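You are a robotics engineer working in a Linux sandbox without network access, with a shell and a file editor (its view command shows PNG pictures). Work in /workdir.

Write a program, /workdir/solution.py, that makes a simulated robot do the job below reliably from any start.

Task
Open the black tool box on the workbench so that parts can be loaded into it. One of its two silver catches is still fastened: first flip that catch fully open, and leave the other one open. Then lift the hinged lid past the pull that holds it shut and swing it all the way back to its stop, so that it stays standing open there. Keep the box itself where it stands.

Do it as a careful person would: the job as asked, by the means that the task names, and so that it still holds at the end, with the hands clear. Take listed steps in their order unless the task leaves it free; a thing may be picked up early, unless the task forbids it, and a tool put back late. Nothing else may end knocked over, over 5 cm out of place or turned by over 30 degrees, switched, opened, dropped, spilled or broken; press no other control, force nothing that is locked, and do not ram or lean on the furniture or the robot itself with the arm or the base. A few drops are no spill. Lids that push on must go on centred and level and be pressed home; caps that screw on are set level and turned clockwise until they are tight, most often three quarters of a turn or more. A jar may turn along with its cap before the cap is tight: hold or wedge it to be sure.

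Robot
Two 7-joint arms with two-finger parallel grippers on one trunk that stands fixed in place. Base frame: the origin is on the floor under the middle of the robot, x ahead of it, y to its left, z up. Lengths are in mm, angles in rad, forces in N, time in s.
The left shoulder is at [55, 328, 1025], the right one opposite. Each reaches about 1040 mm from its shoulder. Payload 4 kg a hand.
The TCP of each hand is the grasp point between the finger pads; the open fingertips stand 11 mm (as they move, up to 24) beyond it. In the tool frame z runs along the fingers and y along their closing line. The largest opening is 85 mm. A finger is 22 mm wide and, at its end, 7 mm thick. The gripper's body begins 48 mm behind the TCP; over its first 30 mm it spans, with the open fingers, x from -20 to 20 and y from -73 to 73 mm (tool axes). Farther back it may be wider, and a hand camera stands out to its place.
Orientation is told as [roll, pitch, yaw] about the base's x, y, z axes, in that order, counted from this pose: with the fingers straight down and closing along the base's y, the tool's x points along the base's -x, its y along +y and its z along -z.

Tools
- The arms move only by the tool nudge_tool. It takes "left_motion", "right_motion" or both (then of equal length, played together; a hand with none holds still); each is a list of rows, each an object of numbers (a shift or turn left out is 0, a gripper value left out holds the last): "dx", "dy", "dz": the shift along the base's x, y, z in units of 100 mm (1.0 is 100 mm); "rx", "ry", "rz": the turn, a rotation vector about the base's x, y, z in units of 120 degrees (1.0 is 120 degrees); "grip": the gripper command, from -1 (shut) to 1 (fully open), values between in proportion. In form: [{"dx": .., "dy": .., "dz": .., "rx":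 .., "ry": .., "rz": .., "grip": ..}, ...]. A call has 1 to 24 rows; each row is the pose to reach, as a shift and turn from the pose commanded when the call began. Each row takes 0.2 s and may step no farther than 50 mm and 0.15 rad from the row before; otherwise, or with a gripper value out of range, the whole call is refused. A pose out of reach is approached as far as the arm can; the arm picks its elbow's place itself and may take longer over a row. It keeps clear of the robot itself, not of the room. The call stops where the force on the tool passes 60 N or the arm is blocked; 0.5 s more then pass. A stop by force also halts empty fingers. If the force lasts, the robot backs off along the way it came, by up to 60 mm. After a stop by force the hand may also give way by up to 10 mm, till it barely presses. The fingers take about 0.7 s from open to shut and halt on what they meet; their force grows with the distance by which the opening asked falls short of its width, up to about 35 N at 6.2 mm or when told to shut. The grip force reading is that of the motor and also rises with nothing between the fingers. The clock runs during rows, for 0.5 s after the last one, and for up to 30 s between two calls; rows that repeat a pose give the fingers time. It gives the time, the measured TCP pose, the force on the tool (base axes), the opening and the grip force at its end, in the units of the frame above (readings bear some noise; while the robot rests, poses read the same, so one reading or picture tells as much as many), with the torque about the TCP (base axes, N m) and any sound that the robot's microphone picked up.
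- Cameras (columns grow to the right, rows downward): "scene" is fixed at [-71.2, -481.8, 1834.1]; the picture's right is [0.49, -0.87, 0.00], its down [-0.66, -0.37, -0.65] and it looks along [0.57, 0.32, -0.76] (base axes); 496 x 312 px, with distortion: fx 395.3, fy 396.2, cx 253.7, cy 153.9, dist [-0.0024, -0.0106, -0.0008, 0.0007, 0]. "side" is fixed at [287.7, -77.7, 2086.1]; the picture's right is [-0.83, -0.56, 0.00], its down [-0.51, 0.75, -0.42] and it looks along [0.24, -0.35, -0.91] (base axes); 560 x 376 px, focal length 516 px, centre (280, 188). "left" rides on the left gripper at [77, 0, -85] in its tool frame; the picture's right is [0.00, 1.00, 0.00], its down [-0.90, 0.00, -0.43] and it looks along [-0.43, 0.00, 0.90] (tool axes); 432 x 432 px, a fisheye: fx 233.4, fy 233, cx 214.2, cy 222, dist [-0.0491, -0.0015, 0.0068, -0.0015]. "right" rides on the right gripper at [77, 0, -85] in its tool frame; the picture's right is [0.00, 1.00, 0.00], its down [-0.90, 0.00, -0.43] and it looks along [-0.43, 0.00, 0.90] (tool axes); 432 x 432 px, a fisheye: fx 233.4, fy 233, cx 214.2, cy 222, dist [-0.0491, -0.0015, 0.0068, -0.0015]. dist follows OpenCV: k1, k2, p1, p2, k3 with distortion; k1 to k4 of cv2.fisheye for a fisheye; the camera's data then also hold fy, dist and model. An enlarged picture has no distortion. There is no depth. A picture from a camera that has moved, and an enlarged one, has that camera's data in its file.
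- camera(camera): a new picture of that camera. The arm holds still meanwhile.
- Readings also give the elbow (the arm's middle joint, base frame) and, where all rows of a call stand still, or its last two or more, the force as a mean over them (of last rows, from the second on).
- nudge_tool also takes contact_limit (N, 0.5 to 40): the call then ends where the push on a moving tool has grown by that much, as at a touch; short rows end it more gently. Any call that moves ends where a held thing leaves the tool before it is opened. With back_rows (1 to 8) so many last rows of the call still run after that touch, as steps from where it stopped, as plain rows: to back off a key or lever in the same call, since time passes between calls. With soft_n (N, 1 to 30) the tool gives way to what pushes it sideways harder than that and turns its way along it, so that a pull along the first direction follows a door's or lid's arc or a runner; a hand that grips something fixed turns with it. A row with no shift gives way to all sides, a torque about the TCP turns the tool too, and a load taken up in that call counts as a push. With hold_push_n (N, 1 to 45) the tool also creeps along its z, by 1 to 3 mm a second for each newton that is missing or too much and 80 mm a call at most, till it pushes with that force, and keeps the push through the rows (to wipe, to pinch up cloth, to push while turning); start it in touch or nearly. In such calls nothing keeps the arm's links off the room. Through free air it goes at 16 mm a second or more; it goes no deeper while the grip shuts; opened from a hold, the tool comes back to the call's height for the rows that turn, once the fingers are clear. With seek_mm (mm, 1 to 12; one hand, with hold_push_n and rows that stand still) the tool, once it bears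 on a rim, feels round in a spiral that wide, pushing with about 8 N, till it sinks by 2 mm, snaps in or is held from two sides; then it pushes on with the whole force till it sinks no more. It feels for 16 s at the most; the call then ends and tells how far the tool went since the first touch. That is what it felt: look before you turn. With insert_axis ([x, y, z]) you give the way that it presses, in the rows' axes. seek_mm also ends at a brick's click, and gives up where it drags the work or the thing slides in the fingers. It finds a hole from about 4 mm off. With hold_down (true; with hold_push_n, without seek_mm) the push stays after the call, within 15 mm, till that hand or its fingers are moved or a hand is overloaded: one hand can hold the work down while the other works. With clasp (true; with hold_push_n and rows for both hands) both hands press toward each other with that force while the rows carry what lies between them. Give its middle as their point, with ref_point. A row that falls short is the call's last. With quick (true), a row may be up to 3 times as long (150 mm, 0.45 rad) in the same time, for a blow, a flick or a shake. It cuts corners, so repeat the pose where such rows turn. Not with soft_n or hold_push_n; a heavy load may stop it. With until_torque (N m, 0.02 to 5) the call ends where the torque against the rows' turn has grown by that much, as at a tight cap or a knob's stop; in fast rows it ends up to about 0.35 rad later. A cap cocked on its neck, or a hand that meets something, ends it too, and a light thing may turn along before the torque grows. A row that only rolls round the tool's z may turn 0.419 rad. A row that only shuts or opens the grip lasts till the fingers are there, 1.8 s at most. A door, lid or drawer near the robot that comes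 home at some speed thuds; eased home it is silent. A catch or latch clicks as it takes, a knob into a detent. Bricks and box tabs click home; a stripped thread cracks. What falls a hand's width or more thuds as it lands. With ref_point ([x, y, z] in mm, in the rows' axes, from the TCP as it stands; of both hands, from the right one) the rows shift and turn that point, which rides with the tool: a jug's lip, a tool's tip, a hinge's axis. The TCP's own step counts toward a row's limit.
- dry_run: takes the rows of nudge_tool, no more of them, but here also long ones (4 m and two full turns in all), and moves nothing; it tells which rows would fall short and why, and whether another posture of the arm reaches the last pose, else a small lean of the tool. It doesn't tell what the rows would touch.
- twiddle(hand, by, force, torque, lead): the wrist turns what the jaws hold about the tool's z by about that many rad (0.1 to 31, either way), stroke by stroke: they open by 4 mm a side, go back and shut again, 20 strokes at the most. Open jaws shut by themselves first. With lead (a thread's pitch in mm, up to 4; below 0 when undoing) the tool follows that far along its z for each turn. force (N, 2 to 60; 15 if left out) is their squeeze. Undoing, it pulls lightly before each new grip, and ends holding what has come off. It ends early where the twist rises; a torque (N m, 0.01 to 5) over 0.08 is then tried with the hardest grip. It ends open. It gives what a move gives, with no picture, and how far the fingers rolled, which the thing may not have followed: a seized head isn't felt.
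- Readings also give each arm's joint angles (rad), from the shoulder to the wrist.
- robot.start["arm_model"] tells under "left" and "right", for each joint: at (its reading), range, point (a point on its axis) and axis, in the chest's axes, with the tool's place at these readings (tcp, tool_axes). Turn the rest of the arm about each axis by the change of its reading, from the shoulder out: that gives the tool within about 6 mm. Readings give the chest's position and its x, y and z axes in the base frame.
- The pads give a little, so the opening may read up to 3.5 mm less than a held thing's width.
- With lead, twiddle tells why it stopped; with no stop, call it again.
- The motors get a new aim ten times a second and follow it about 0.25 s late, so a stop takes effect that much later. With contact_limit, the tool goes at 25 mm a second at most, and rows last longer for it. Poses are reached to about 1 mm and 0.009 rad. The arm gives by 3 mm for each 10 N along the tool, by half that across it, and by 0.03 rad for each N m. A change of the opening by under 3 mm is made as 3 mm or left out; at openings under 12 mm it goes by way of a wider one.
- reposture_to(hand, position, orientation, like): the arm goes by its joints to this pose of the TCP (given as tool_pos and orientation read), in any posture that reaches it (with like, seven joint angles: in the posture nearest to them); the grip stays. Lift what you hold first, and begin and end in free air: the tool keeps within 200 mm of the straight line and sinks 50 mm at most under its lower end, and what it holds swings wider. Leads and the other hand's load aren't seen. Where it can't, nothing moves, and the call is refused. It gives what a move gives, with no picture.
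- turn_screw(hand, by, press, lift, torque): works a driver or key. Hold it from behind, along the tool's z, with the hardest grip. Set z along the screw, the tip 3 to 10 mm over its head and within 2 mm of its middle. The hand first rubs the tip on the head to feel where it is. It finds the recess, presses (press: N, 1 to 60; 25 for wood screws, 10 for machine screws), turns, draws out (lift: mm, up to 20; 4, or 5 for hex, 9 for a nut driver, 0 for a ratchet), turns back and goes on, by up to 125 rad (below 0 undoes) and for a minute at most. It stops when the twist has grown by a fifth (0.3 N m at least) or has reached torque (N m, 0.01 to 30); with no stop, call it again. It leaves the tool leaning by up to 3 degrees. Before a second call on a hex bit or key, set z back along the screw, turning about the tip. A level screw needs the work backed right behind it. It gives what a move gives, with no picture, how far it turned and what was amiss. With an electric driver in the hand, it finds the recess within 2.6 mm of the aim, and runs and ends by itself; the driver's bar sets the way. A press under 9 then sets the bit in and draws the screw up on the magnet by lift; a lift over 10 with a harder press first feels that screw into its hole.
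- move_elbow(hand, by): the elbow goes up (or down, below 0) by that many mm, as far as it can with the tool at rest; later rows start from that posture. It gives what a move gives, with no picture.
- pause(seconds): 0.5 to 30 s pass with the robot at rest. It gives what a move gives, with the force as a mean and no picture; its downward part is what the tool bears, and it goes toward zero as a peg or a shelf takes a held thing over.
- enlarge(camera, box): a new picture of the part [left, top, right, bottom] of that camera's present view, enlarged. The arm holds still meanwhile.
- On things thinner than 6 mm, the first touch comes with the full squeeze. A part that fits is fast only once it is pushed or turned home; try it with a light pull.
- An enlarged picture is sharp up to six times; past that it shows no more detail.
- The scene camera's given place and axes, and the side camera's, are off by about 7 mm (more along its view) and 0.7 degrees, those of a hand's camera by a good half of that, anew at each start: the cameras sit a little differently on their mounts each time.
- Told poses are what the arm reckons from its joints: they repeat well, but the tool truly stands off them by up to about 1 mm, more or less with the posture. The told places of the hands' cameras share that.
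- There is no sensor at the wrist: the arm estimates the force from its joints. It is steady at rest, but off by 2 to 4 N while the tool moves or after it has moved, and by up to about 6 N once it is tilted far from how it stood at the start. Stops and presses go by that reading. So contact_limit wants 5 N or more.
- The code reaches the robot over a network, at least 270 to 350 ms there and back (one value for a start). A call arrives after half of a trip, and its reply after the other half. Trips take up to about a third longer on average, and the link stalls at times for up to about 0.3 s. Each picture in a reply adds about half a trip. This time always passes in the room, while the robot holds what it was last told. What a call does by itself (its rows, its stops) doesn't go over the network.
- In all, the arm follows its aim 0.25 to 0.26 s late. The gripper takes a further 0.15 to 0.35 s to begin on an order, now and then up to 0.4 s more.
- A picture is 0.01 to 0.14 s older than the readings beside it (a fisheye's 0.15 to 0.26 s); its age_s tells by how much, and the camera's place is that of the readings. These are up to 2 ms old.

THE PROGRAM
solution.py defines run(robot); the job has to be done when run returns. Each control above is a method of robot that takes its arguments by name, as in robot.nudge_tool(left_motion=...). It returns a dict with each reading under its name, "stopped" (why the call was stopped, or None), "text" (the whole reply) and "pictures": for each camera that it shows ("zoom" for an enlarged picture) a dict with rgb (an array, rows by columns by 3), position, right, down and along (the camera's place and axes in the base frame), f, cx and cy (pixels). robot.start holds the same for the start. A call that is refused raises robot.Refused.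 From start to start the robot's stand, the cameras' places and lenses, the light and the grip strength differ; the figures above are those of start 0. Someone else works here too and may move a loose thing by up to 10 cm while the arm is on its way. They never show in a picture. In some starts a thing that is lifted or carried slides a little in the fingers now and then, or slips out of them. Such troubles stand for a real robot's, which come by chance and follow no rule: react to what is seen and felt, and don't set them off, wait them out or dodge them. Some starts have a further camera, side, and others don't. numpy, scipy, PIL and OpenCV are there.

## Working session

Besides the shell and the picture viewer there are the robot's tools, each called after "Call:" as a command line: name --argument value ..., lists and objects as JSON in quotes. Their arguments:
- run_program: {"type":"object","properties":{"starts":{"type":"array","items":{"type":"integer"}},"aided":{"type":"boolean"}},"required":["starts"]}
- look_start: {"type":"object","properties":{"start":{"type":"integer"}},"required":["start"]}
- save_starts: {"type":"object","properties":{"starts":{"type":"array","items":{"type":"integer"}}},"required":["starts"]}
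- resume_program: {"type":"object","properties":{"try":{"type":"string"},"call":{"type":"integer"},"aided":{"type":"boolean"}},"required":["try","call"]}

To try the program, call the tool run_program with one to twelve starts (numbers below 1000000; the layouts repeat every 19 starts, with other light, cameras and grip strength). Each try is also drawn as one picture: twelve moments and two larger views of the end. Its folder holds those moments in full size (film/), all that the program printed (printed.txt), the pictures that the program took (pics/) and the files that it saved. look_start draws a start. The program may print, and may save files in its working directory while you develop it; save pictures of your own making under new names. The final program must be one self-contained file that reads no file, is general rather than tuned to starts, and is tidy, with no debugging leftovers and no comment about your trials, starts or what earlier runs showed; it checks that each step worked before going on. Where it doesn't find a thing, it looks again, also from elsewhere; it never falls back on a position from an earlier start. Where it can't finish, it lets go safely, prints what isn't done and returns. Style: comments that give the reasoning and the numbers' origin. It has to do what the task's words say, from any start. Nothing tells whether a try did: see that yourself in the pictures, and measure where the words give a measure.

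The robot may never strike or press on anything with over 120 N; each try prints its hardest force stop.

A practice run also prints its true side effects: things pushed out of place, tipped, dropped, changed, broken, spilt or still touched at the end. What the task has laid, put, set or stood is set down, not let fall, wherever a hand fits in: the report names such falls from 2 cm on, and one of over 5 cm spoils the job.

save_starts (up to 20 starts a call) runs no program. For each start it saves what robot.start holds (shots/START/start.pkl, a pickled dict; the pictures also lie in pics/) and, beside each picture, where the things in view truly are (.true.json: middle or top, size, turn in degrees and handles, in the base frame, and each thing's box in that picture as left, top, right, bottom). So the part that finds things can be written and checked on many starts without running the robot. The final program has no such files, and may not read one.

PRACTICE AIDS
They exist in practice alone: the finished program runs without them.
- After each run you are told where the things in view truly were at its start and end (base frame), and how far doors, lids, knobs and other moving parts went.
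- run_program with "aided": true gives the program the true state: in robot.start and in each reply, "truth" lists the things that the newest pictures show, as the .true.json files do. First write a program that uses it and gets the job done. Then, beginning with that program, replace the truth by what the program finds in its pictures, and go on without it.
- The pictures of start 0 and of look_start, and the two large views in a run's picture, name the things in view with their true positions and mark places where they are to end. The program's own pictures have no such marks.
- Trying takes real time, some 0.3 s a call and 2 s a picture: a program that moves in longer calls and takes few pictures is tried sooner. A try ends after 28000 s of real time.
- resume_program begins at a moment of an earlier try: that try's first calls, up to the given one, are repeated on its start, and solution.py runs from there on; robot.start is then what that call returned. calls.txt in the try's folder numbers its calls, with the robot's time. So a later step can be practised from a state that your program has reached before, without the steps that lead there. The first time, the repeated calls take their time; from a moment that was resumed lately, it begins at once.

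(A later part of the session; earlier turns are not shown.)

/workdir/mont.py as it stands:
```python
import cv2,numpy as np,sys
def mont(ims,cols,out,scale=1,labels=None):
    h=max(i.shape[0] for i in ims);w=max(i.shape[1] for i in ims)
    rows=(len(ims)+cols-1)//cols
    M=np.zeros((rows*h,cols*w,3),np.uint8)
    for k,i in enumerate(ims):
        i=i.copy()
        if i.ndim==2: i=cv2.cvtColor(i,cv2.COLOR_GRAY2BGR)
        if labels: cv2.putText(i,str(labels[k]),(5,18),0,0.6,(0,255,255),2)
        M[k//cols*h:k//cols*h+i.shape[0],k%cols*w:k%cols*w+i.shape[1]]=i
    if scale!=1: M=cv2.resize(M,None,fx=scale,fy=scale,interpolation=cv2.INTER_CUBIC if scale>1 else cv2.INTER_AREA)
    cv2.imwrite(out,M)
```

View /workdir/v/scene.png

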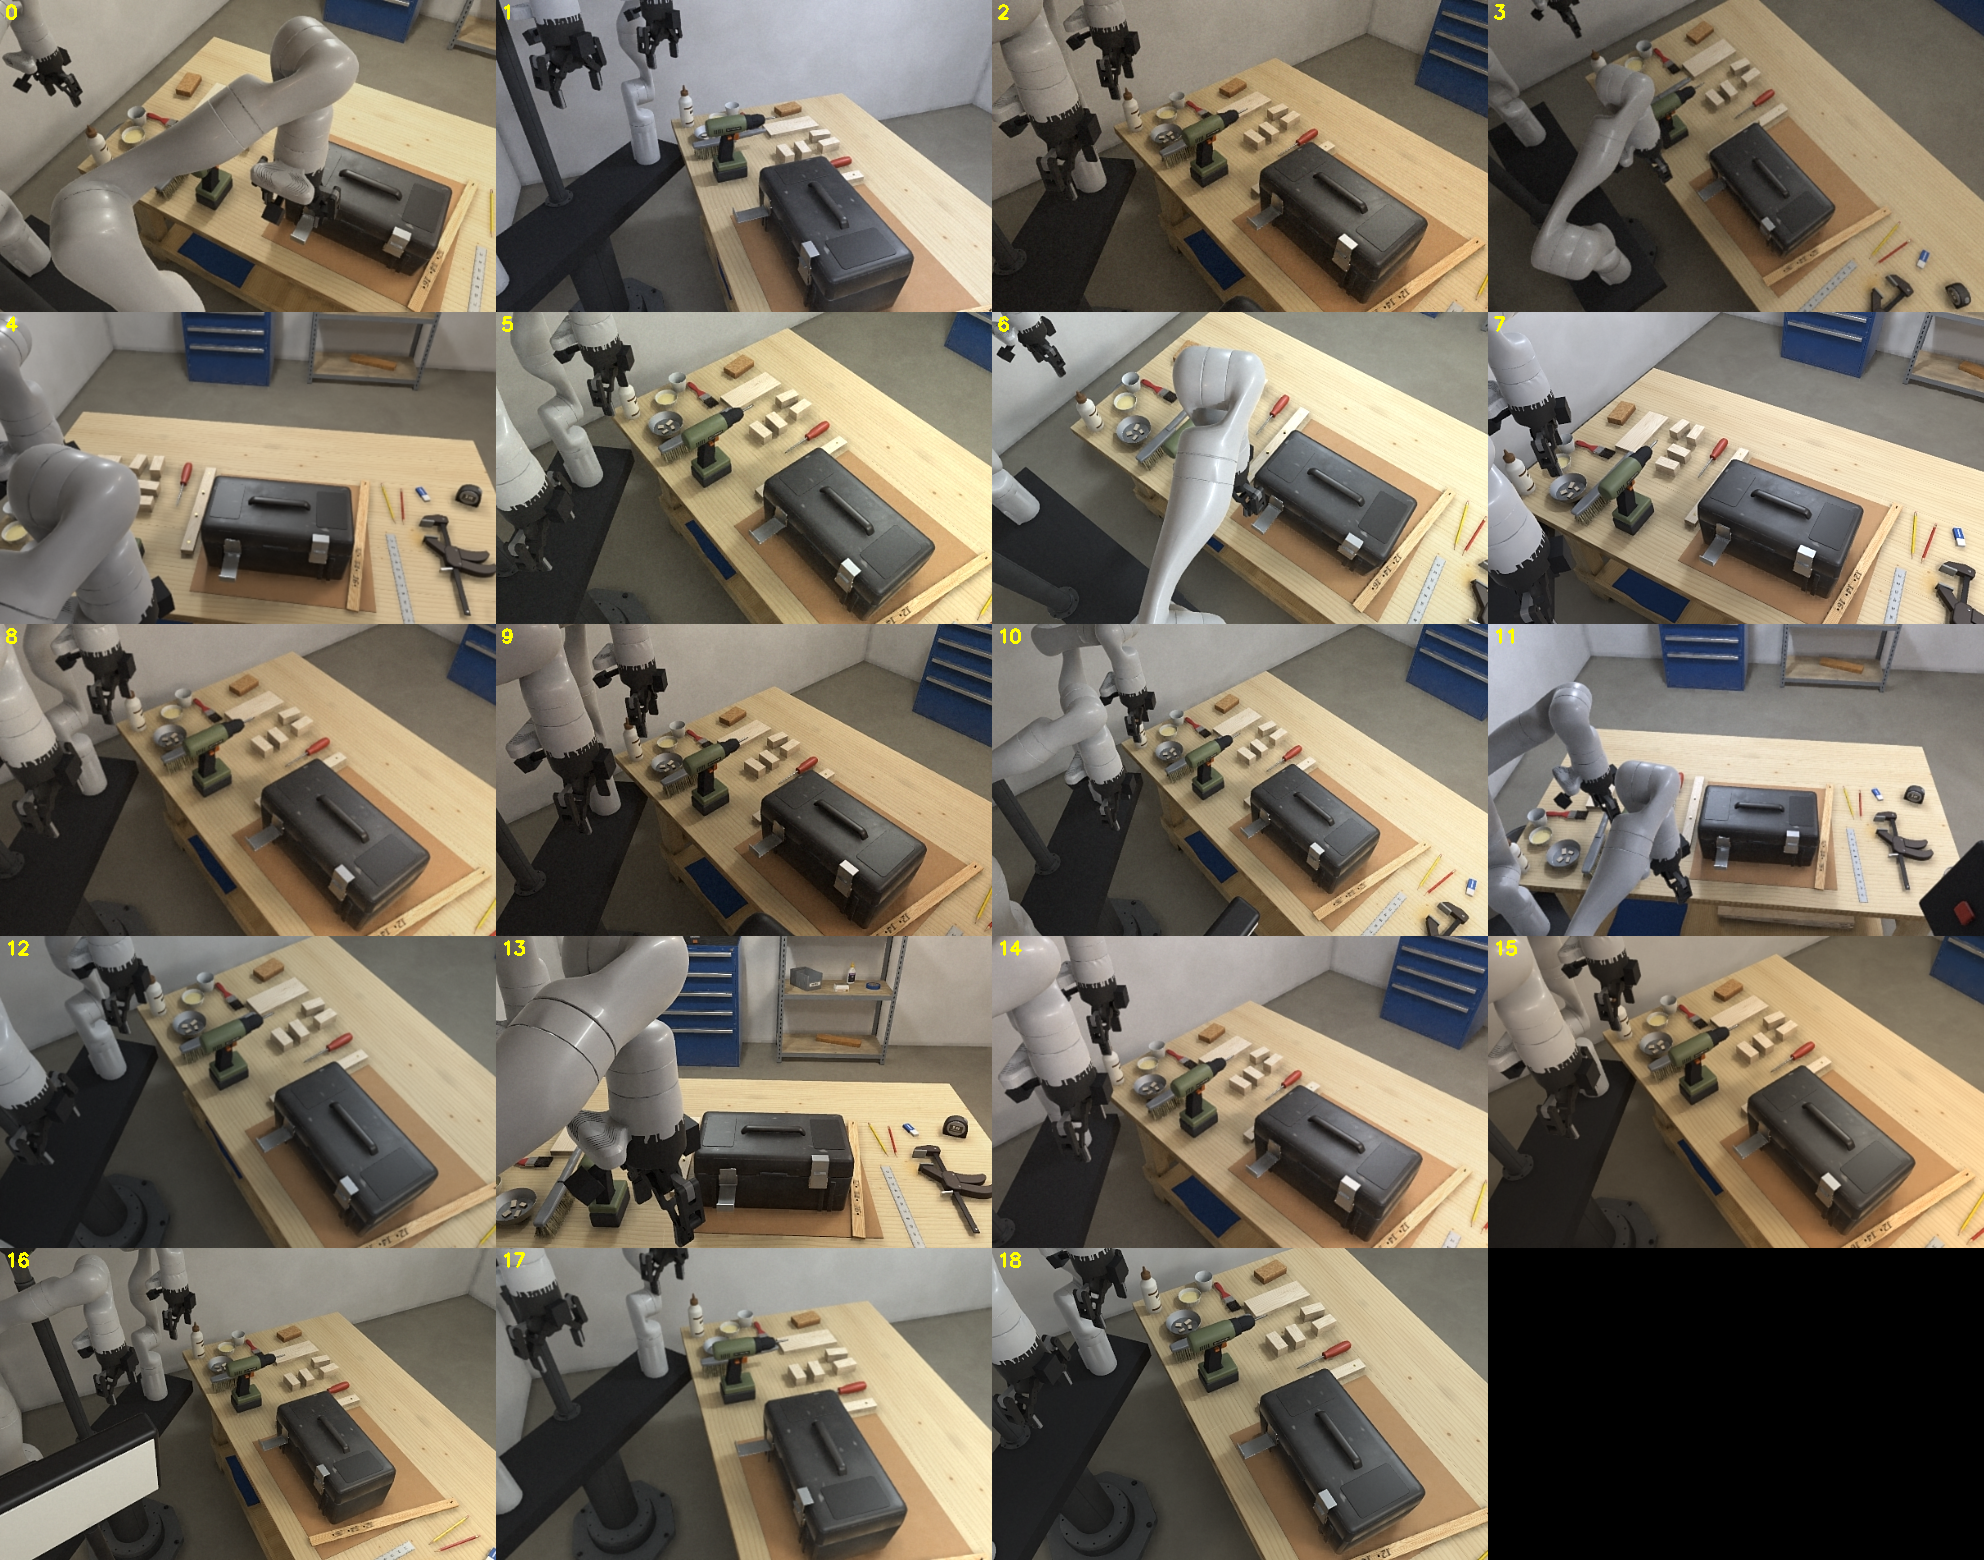

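View /workdir/v/side.png

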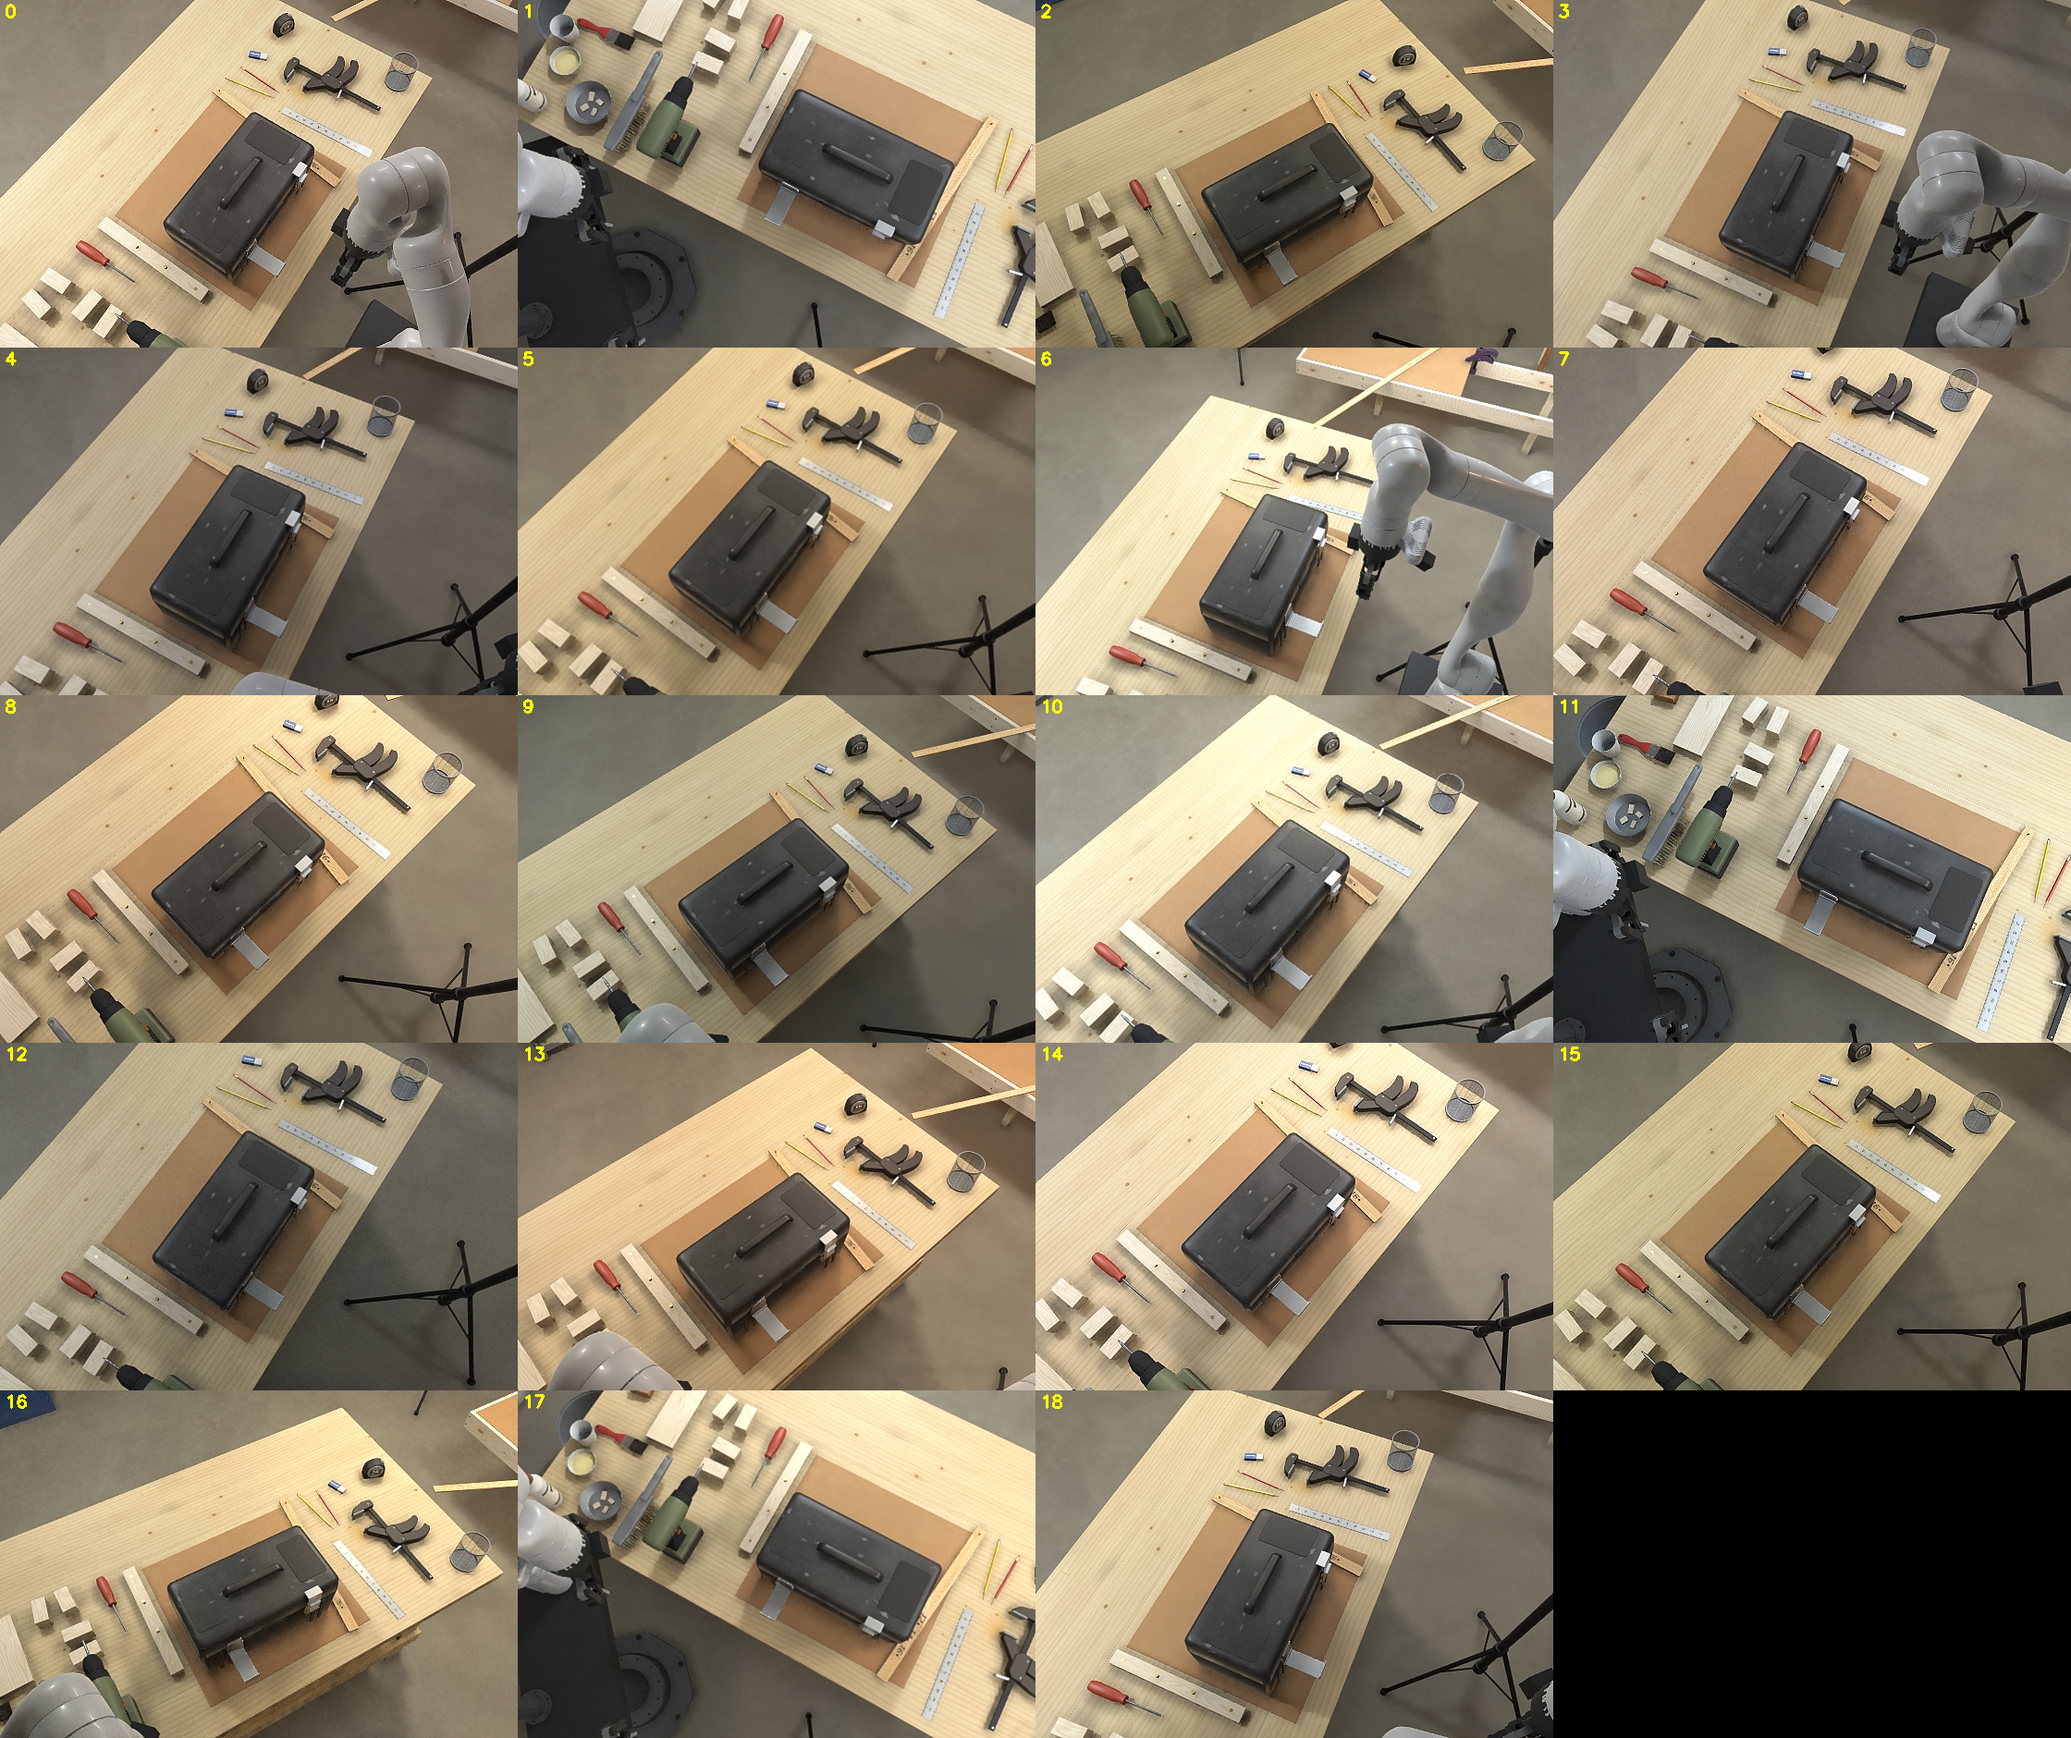

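View /workdir/v/right.png

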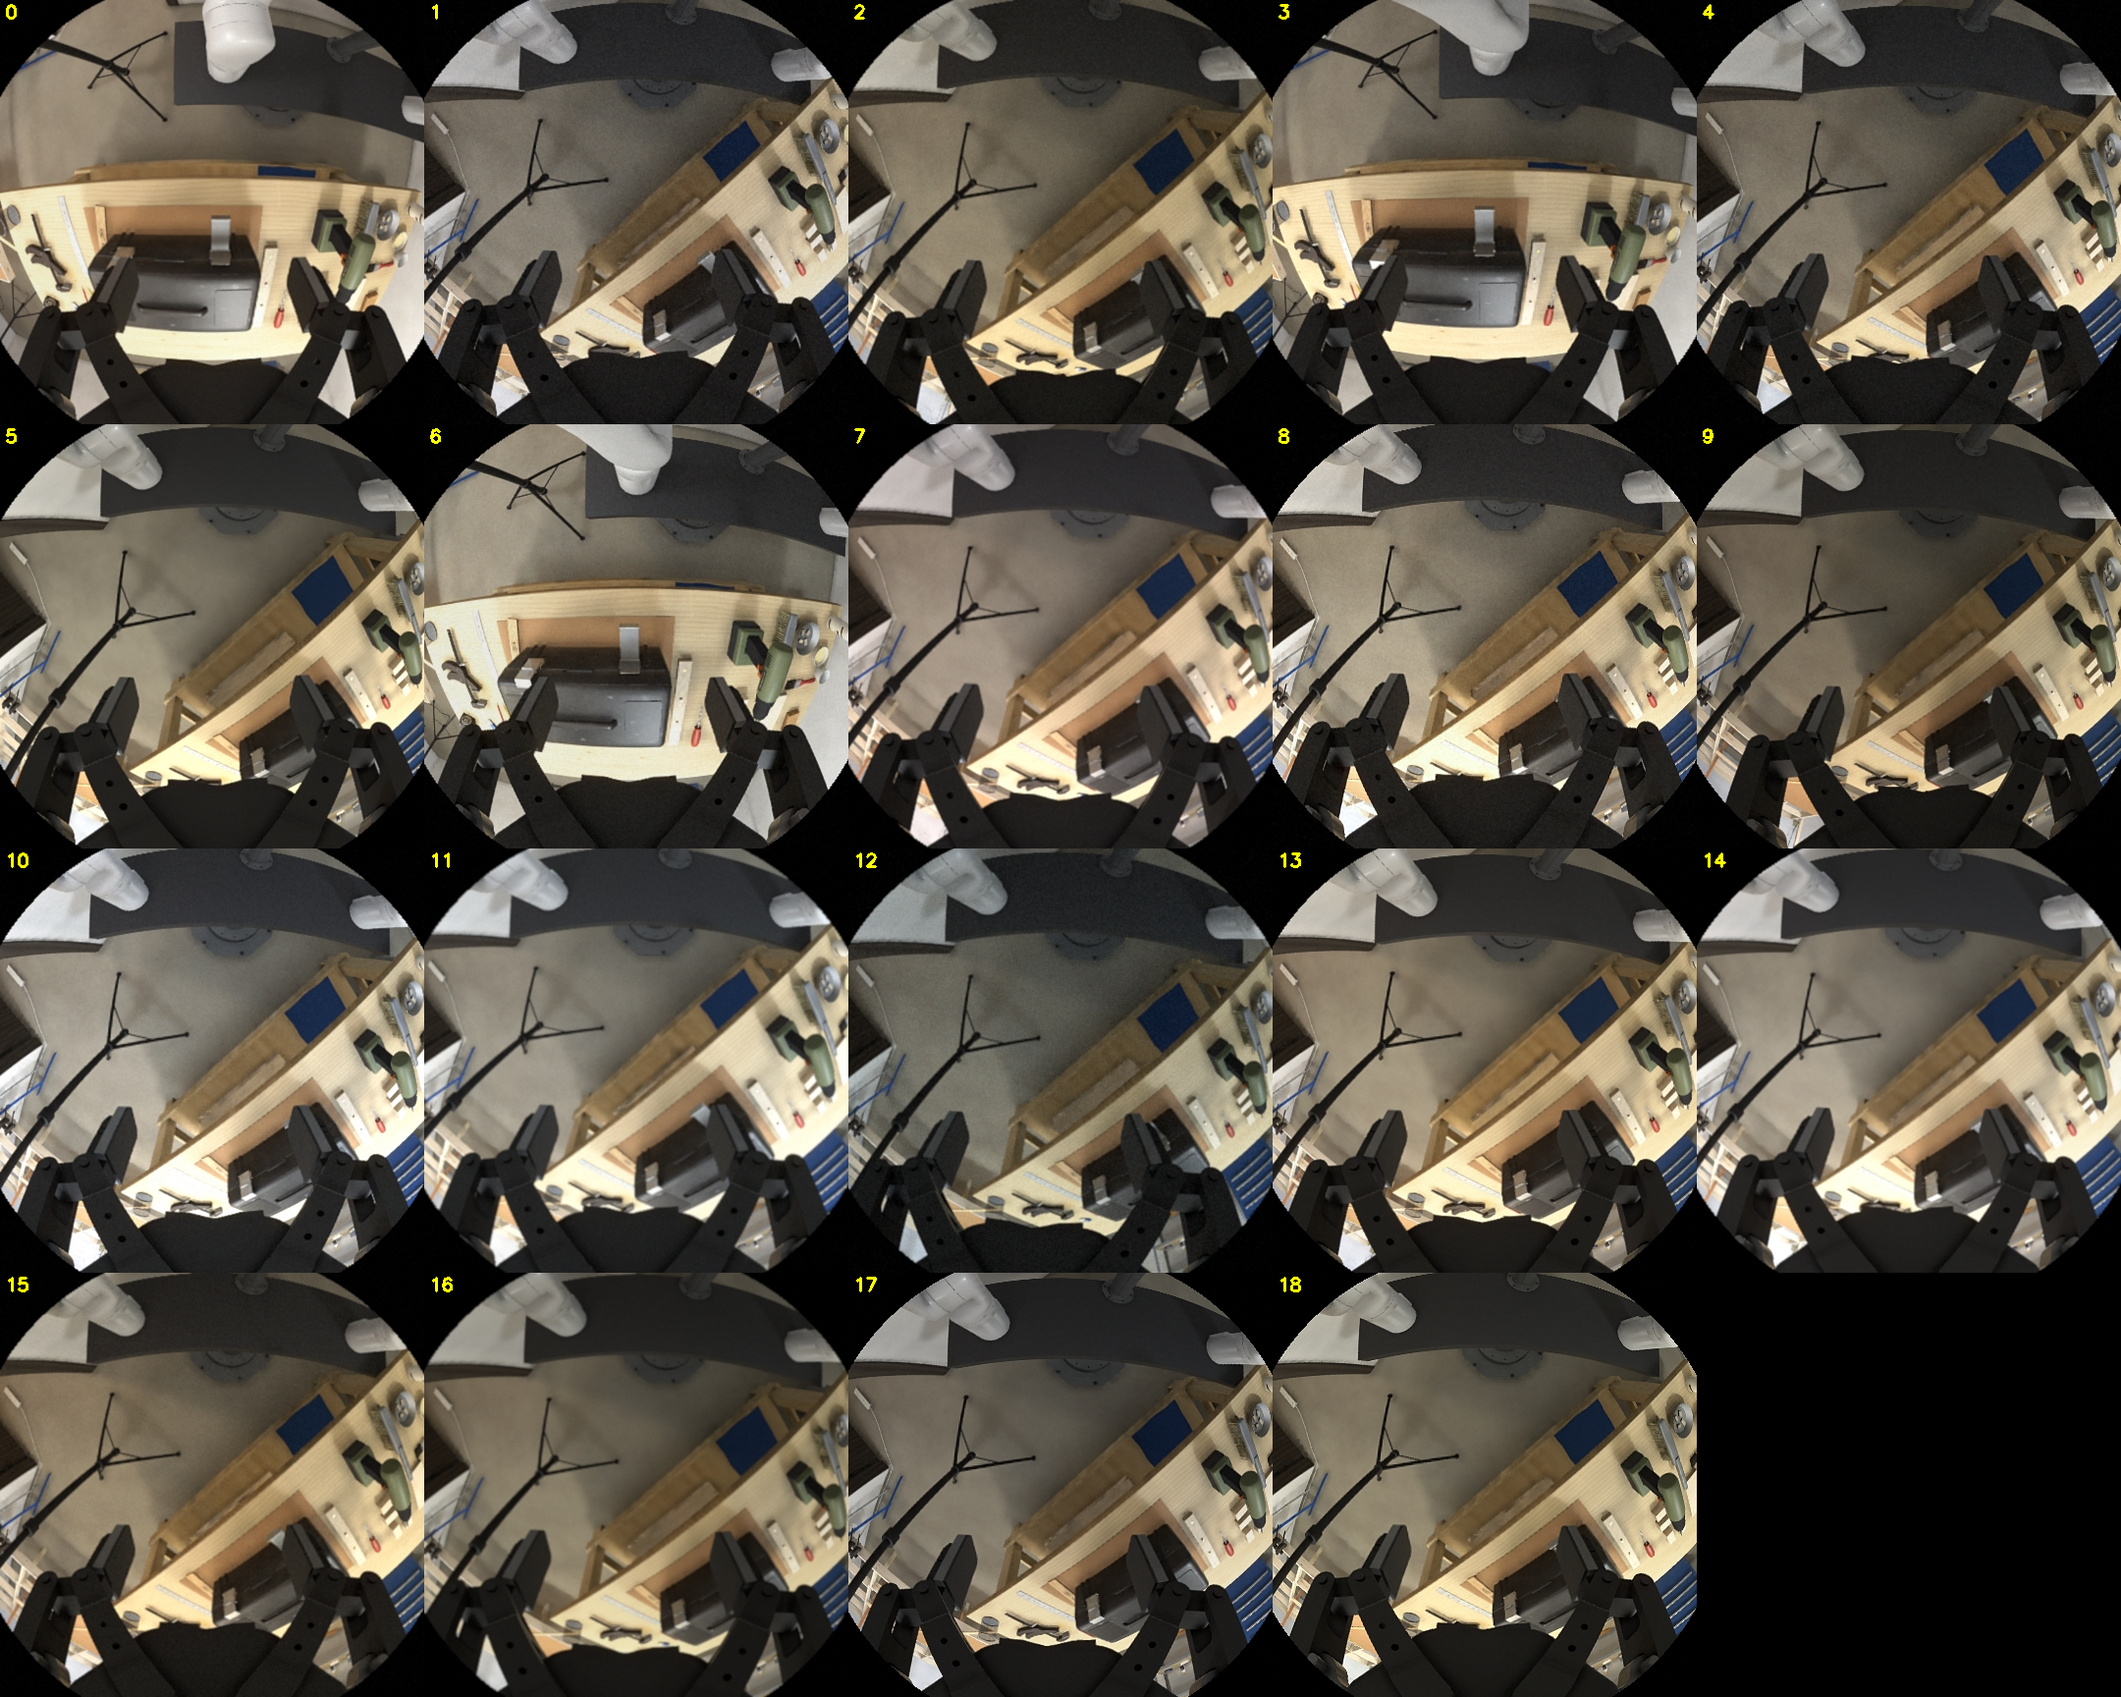

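```bash
cd /workdir; cat > lib.py <<'E'
import numpy as np, cv2, pickle, json
from scipy.spatial.transform import Rotation as Rot, Slerp
R0=np.diag([-1.,1.,-1.])
def rpy2R(o): return Rot.from_euler('xyz',o).as_matrix()@R0
def R2rpy(R): return Rot.from_matrix(R@R0.T).as_euler('xyz')
def unit(v): v=np.asarray(v,float); return v/np.linalg.norm(v)
def frame(z,x):
    z=unit(z); x=np.asarray(x,float); x=unit(x-z*(x@z)); return np.column_stack([x,np.cross(z,x),z])
def rot(axis,a): return Rot.from_rotvec(unit(axis)*a).as_matrix()
UP=np.array([0,0,1.])
class Arm:
    def __init__(s,robot,hand):
        s.robot=robot; s.hand=hand; s.r=robot.start; s.sync()
    def sync(s):
        s.p=np.array(s.r[s.hand+'_tool_pos']); s.R=rpy2R(s.r[s.hand+'_orientation'])
    def pos(s): return np.array(s.r[s.hand+'_tool_pos'])
    def force(s): return np.array(s.r[s.hand+'_force'])
    def rows(s,poses,grip=None):
        out=[]
        for p,R in poses:
            d=(p-s.p)/100; w=Rot.from_matrix(R@s.R.T).as_rotvec()/np.radians(120)
            row=dict(dx=d[0],dy=d[1],dz=d[2],rx=w[0],ry=w[1],rz=w[2])
            if grip is not None: row['grip']=grip
            out.append({k:float(v) for k,v in row.items()})
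        return out
    def play(s,poses,grip=None,**kw):
        for i in range(0,len(poses),24):
            ch=poses[i:i+24]
            s.r=s.robot.nudge_tool(**{s.hand+'_motion':s.rows(ch,grip)},**kw)
            s.p,s.R=ch[-1]
            if s.r['stopped']:
                s.sync(); break
        return s.r
    def line(s,p,R=None,step=40,turn=.13):
        R=s.R if R is None else R; p=np.asarray(p,float)
        w=Rot.from_matrix(R@s.R.T).as_rotvec()
        n=max(1,int(np.ceil(max(np.linalg.norm(p-s.p)/step,np.linalg.norm(w)/turn))))
        return [(s.p+(p-s.p)*k/n,Rot.from_rotvec(w*k/n).as_matrix()@s.R) for k in range(1,n+1)]
    def go(s,p,R=None,grip=None,step=40,turn=.13,**kw):
        return s.play(s.line(p,R,step,turn),grip,**kw)
    def say(s,tag=''):
        r=s.r;h=s.hand
        print(tag,'t',r['time_s'],'pos',r[h+'_tool_pos'],'err',np.round(s.pos()-s.p,1),'F',r[h+'_force'],'T',r[h+'_wrist_torque'],'gap',r[h+'_finger_gap'],'q',r[h+'_joint angles'],'el',r[h+'_elbow'],'stop',r['stopped'])
def savepic(name,pic):
    cv2.imwrite(name+'.png',pic['rgb'][:,:,::-1]); pickle.dump(pic,open(name+'.pkl','wb'))
def truth(r):
    t=r['truth']
    if isinstance(t,dict): t=t.get('things',t)
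    return {x['name']:x for x in t}
E
cat lib.py > solution.py; cat >> solution.py <<'E'
def run(robot):
    print(robot.start['truth'])
    A=Arm(robot,'right')
    r=robot.enlarge(camera='side',box=[230,130,370,310]); print(r['text'],list(r)); print({k:v for k,v in r['pictures']['zoom'].items() if k!='rgb'}, r['pictures']['zoom']['rgb'].shape)
    # look from the right front
    A.go([380,-572,1080],rpy2R([0,-0.3,0])); A.say(); print(A.r['text'],list(A.r['pictures']))
    r=robot.camera(camera='right')
    r=robot.enlarge(camera='right',box=[140,150,290,300]); print({k:v for k,v in r['pictures']['zoom'].items() if k!='rgb'}, r['pictures']['zoom']['rgb'].shape)
    A.go([400,-460,1020],rpy2R([0,-0.6,0])); A.say()
    r=robot.camera(camera='right')
    r=robot.enlarge(camera='right',box=[140,150,290,300])
    r=robot.enlarge(camera='right',box=[40,150,190,300])
    r=robot.enlarge(camera='right',box=[240,150,390,300])
    A.go([440,-700,1020],rpy2R([0.6,0,0])); A.say()
    A.go([470,-700,1000],rpy2R([0,-.6,1.4])); A.say()
    r=robot.camera(camera='right')
    r=robot.enlarge(camera='right',box=[140,150,290,300])
E
```

```text
(no output)
```

Call:
run_program --starts '[0]' --aided true

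```text
start 0: the program ran to its end; ended at 16 s after 13 calls; force stops 0; side effects: none; picture: runs/002_start0/film.png
truly, at the start (base frame, mm): tool box right catch middle [489.0, -572.0, 953.0], turned to -0.0 degrees (shut 0.0, open 90.0); tool box lid middle [599.0, -460.0, 970.0], turned to -0.0 degrees (shut 0.0, open 105.0); glue bottle cap middle [410.0, 350.0, 960.0], turned 90.0 degrees; wood glue bottle middle [410.0, 350.0, 875.0], turned 90.0 degrees; wood scrap middle [454.0, 228.0, 808.0], turned 150.0 degrees; steel parts dish middle [470.0, 215.0, 816.0], turned 180.0 degrees; wood scrap middle [488.0, 227.0, 808.0], turned -160.0 degrees; wood scrap middle [455.0, 200.0, 808.0], turned -175.0 degrees; glue dish middle [540.0, 330.0, 813.0], turned 180.0 degrees; wood scrap middle [484.0, 199.0, 809.0], turned -105.0 degrees; hand brush middle [525.0, 100.0, 839.0], turned 180.0 degrees; tool box left catch middle [436.0, -348.0, 901.0], turned to 90.0 degrees (shut 0.0, open 90.0); glue cup middle [615.0, 370.0, 825.0], turned 180.0 degrees; drill direction switch middle [474.0, -44.0, 964.0], slid to 4.0 (shut -4.0, open 4.0); cordless drill middle [481.0, -40.0, 936.0], turned 0.0 degrees; drill trigger middle [502.0, -40.0, 952.0], slid to -0.0 (shut 0.0, open 9.0)
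truly, at the end (base frame, mm): tool box right catch middle [489.0, -572.0, 953.0], turned to -0.0 degrees (shut 0.0, open 90.0); tool box lid middle [599.0, -460.0, 970.0], turned to -0.0 degrees (shut 0.0, open 105.0); glue bottle cap middle [410.0, 350.0, 960.0], turned 90.0 degrees; aluminium ruler middle [535.0, -810.0, 801.0], turned -177.0 degrees; wood glue bottle middle [410.0, 350.0, 875.0], turned 90.0 degrees; short compass strip middle [662.0, -708.0, 807.0], turned 172.0 degrees; tool box middle [600.0, -460.0, 865.0], turned -90.0 degrees; hardboard blank middle [655.0, -486.0, 802.0], turned 180.0 degrees; wood scrap middle [454.0, 228.0, 808.0], turned 150.0 degrees; steel parts dish middle [470.0, 215.0, 816.0], turned 180.0 degrees; wood scrap middle [488.0, 227.0, 808.0], turned -160.0 degrees; wood scrap middle [455.0, 200.0, 808.0], turned -175.0 degrees; glue dish middle [540.0, 330.0, 813.0], turned 180.0 degrees; tool box left catch middle [436.0, -348.0, 901.0], turned to 90.0 degrees (shut 0.0, open 90.0); wood scrap middle [484.0, 199.0, 809.0], turned -105.0 degrees; spare bar clamp sliding jaw middle [607.0, -982.0, 814.0], slid to 55.0 (shut 0.0, open 178.0)
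truly, parts that move: tool box right catch turns from 0 (shut) to 90 (open) degrees: -0 at the start, -0 to -0 on the way, -0 at the end; tool box lid turns from 0 (shut) to 105 (open) degrees: -0 at the start, -0 to -0 on the way, -0 at the end; tool box left catch turns from 0 (shut) to 90 (open) degrees: 90 at the start, 90 to 90 on the way, 90 at the end; drill direction switch slides from -4 (shut) to 4 (open) mm: 4 at the start, 4 to 4 on the way, 4 at the end; drill trigger slides from 0 (shut) to 9 (open) mm: -0 at the start, -0 to -0 on the way, -0 at the end; fourth batten screw turns from 0 (shut) to 1800 (open) degrees: -0 at the start, -0 to -0 on the way, -0 at the end; spare bar clamp release tab turns from 0 (shut) to 18 (open) degrees: -0 at the start, -0 to -0 on the way, -0 at the end; spare bar clamp sliding jaw slides from 0 (shut) to 178 (open) mm: 55 at the start, 55 to 55 on the way, 55 at the end
s drill', 'centre': [481.0, -40.0, 936.0], 'size': [146.0, 72.0, 179.0], 'yaw': 0.0, 'tilt': 180, 'foot_top_z': [846.0, 1025.0]}, {'name': 'drill trigger', 'centre': [502.0, -40.0, 952.0], 'moves': 'slides', 'axis': [-1.0, 0.0, 0.0], 'now': -0.0, 'shut_open': [0.0, 9.0]}]
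2.09 times; it has an f, cx and cy of its own ['stopped', 'text', '2.09 times; it has an f, cx and cy of its own', 'truth', 'pictures']
{'position': array([ 287.7,  -77.7, 2086.1]), 'right': array([-0.8279, -0.5609,  0.    ]), 'down': array([-0.5081,  0.7499, -0.4237]), 'along': array([ 0.2377, -0.3508, -0.9058]), 'f': 1079.0, 'cx': 238.2, 'cy': 121.2, 'age_s': 0.086} (376, 560, 3)
 t 3.2 pos [379.9, -572.3, 1079.2] err [-0.1 -0.3 -0.8] F [-0.6, 0.9, 0.4] T [-0.19, -0.03, 0.01] gap 85.1 q [-1.438, 0.103, -0.677, 1.714, -0.162, 1.136, -2.32] el [57.9, -370.0, 1444.0] stop None
time_s: 3.2
left_tool_pos: [374.0, 335.4, 1129.6]
left_orientation: [0.0, -0.002, -0.002]
left_force: [-0.1, 0.2, -0.5]
left_wrist_torque: [0.03, -0.19, -0.02]
left_finger_gap: 85.1
left_gripper_force: 0.0
left_joint angles: [-1.901, -0.36, -1.351, 1.569, -0.353, 1.648, -2.606]
left_elbow: [100.0, 181.1, 1416.1]
right_tool_pos: [379.9, -572.3, 1079.2]
right_orientation: [0.004, -0.302, 0.0]
right_force: [-0.6, 0.9, 0.4]
right_wrist_torque: [-0.19, -0.03, 0.01]
right_finger_gap: 85.1
right_gripper_force: 0.1
right_joint angles: [-1.438, 0.103, -0.677, 1.714, -0.162, 1.136, -2.32]
right_elbow: [57.9, -370.0, 1444.0]
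right joints allow a turn about the tool's z of: [0.698, -6.283]
chest position: [-0.0, 0.2, 1025.0]
chest axes: [[1.0, 0.0, -0.0001], [0.0, 1.0, 0.0], [0.0001, 0.0, 1.0]] []
{'position': array([ 281.8, -571.4, 1138.3]), 'right': array([-3.e-04,  1.e+00,  4.e-04]), 'down': array([0.7337, 0.    , 0.6794]), 'along': array([ 6.794e-01,  5.000e-04, -7.337e-01]), 'f': 615.7, 'cx': 213.3, 'cy': 206.5, 'age_s': 0.179} (432, 432, 3)
 t 6.1 pos [399.7, -459.7, 1019.8] err [-0.3  0.3 -0.2] F [-0.4, 0.0, -0.2] T [-0.07, -0.03, 0.16] gap 85.1 q [-1.471, -0.162, -0.674, 2.25, -0.817, 0.731, -1.81] el [46.0, -258.9, 1439.0] stop None
 t 11.1 pos [439.1, -698.0, 1019.0] err [-0.9  2.  -1. ] F [0.6, -1.1, 1.6] T [0.1, 0.12, 0.07] gap 85.1 q [-1.094, 1.012, -0.56, 0.557, 0.014, 2.047, -2.459] el [217.1, -649.0, 1251.0] stop None
 t 14.3 pos [469.7, -697.7, 999.2] err [-0.3  2.3 -0.8] F [-0.3, -0.5, 2.6] T [-0.11, 0.03, 0.08] gap 85.1 q [-1.162, 1.072, -0.852, 0.613, 0.176, 1.918, -1.14] el [199.0, -670.0, 1231.1] stop None
```

```bash
cd /workdir; ls runs/002_start0 runs/002_start0/pics; cat runs/002_start0/calls.txt; python3 -c "
from mont import *
import glob
fs=sorted(f for f in glob.glob('runs/002_start0/pics/*.png') if '000_' not in f)
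print(fs)
mont([cv2.imread(f) for f in fs],3,'v/a.png',scale=1.2)
"
```

```text
runs/002_start0:
calls.txt
film
film.png
pics
printed.txt
solution.py

runs/002_start0/pics:
000_left.json
000_left.png
000_right.json
000_right.png
000_scene.json
000_scene.png
000_side.json
000_side.png
001_zoom.json
001_zoom.png
003_right.json
003_right.png
004_zoom.json
004_zoom.png
007_right.json
007_right.png
008_zoom.json
008_zoom.png
009_zoom.json
009_zoom.png
010_zoom.json
010_zoom.png
014_right.json
014_right.png
015_zoom.json
015_zoom.png
1 0.3 s enlarge
2 3.2 s nudge_tool
3 3.6 s camera
4 4.2 s enlarge
5 6.1 s nudge_tool
6 6.6 s camera
7 7.2 s enlarge
8 7.7 s enlarge
9 8.3 s enlarge
10 11.1 s nudge_tool
11 14.3 s nudge_tool
12 14.8 s camera
13 15.5 s enlarge
['runs/002_start0/pics/001_zoom.png', 'runs/002_start0/pics/003_right.png', 'runs/002_start0/pics/004_zoom.png', 'runs/002_start0/pics/007_right.png', 'runs/002_start0/pics/008_zoom.png', 'runs/002_start0/pics/009_zoom.png', 'runs/002_start0/pics/010_zoom.png', 'runs/002_start0/pics/014_right.png', 'runs/002_start0/pics/015_zoom.png']
```

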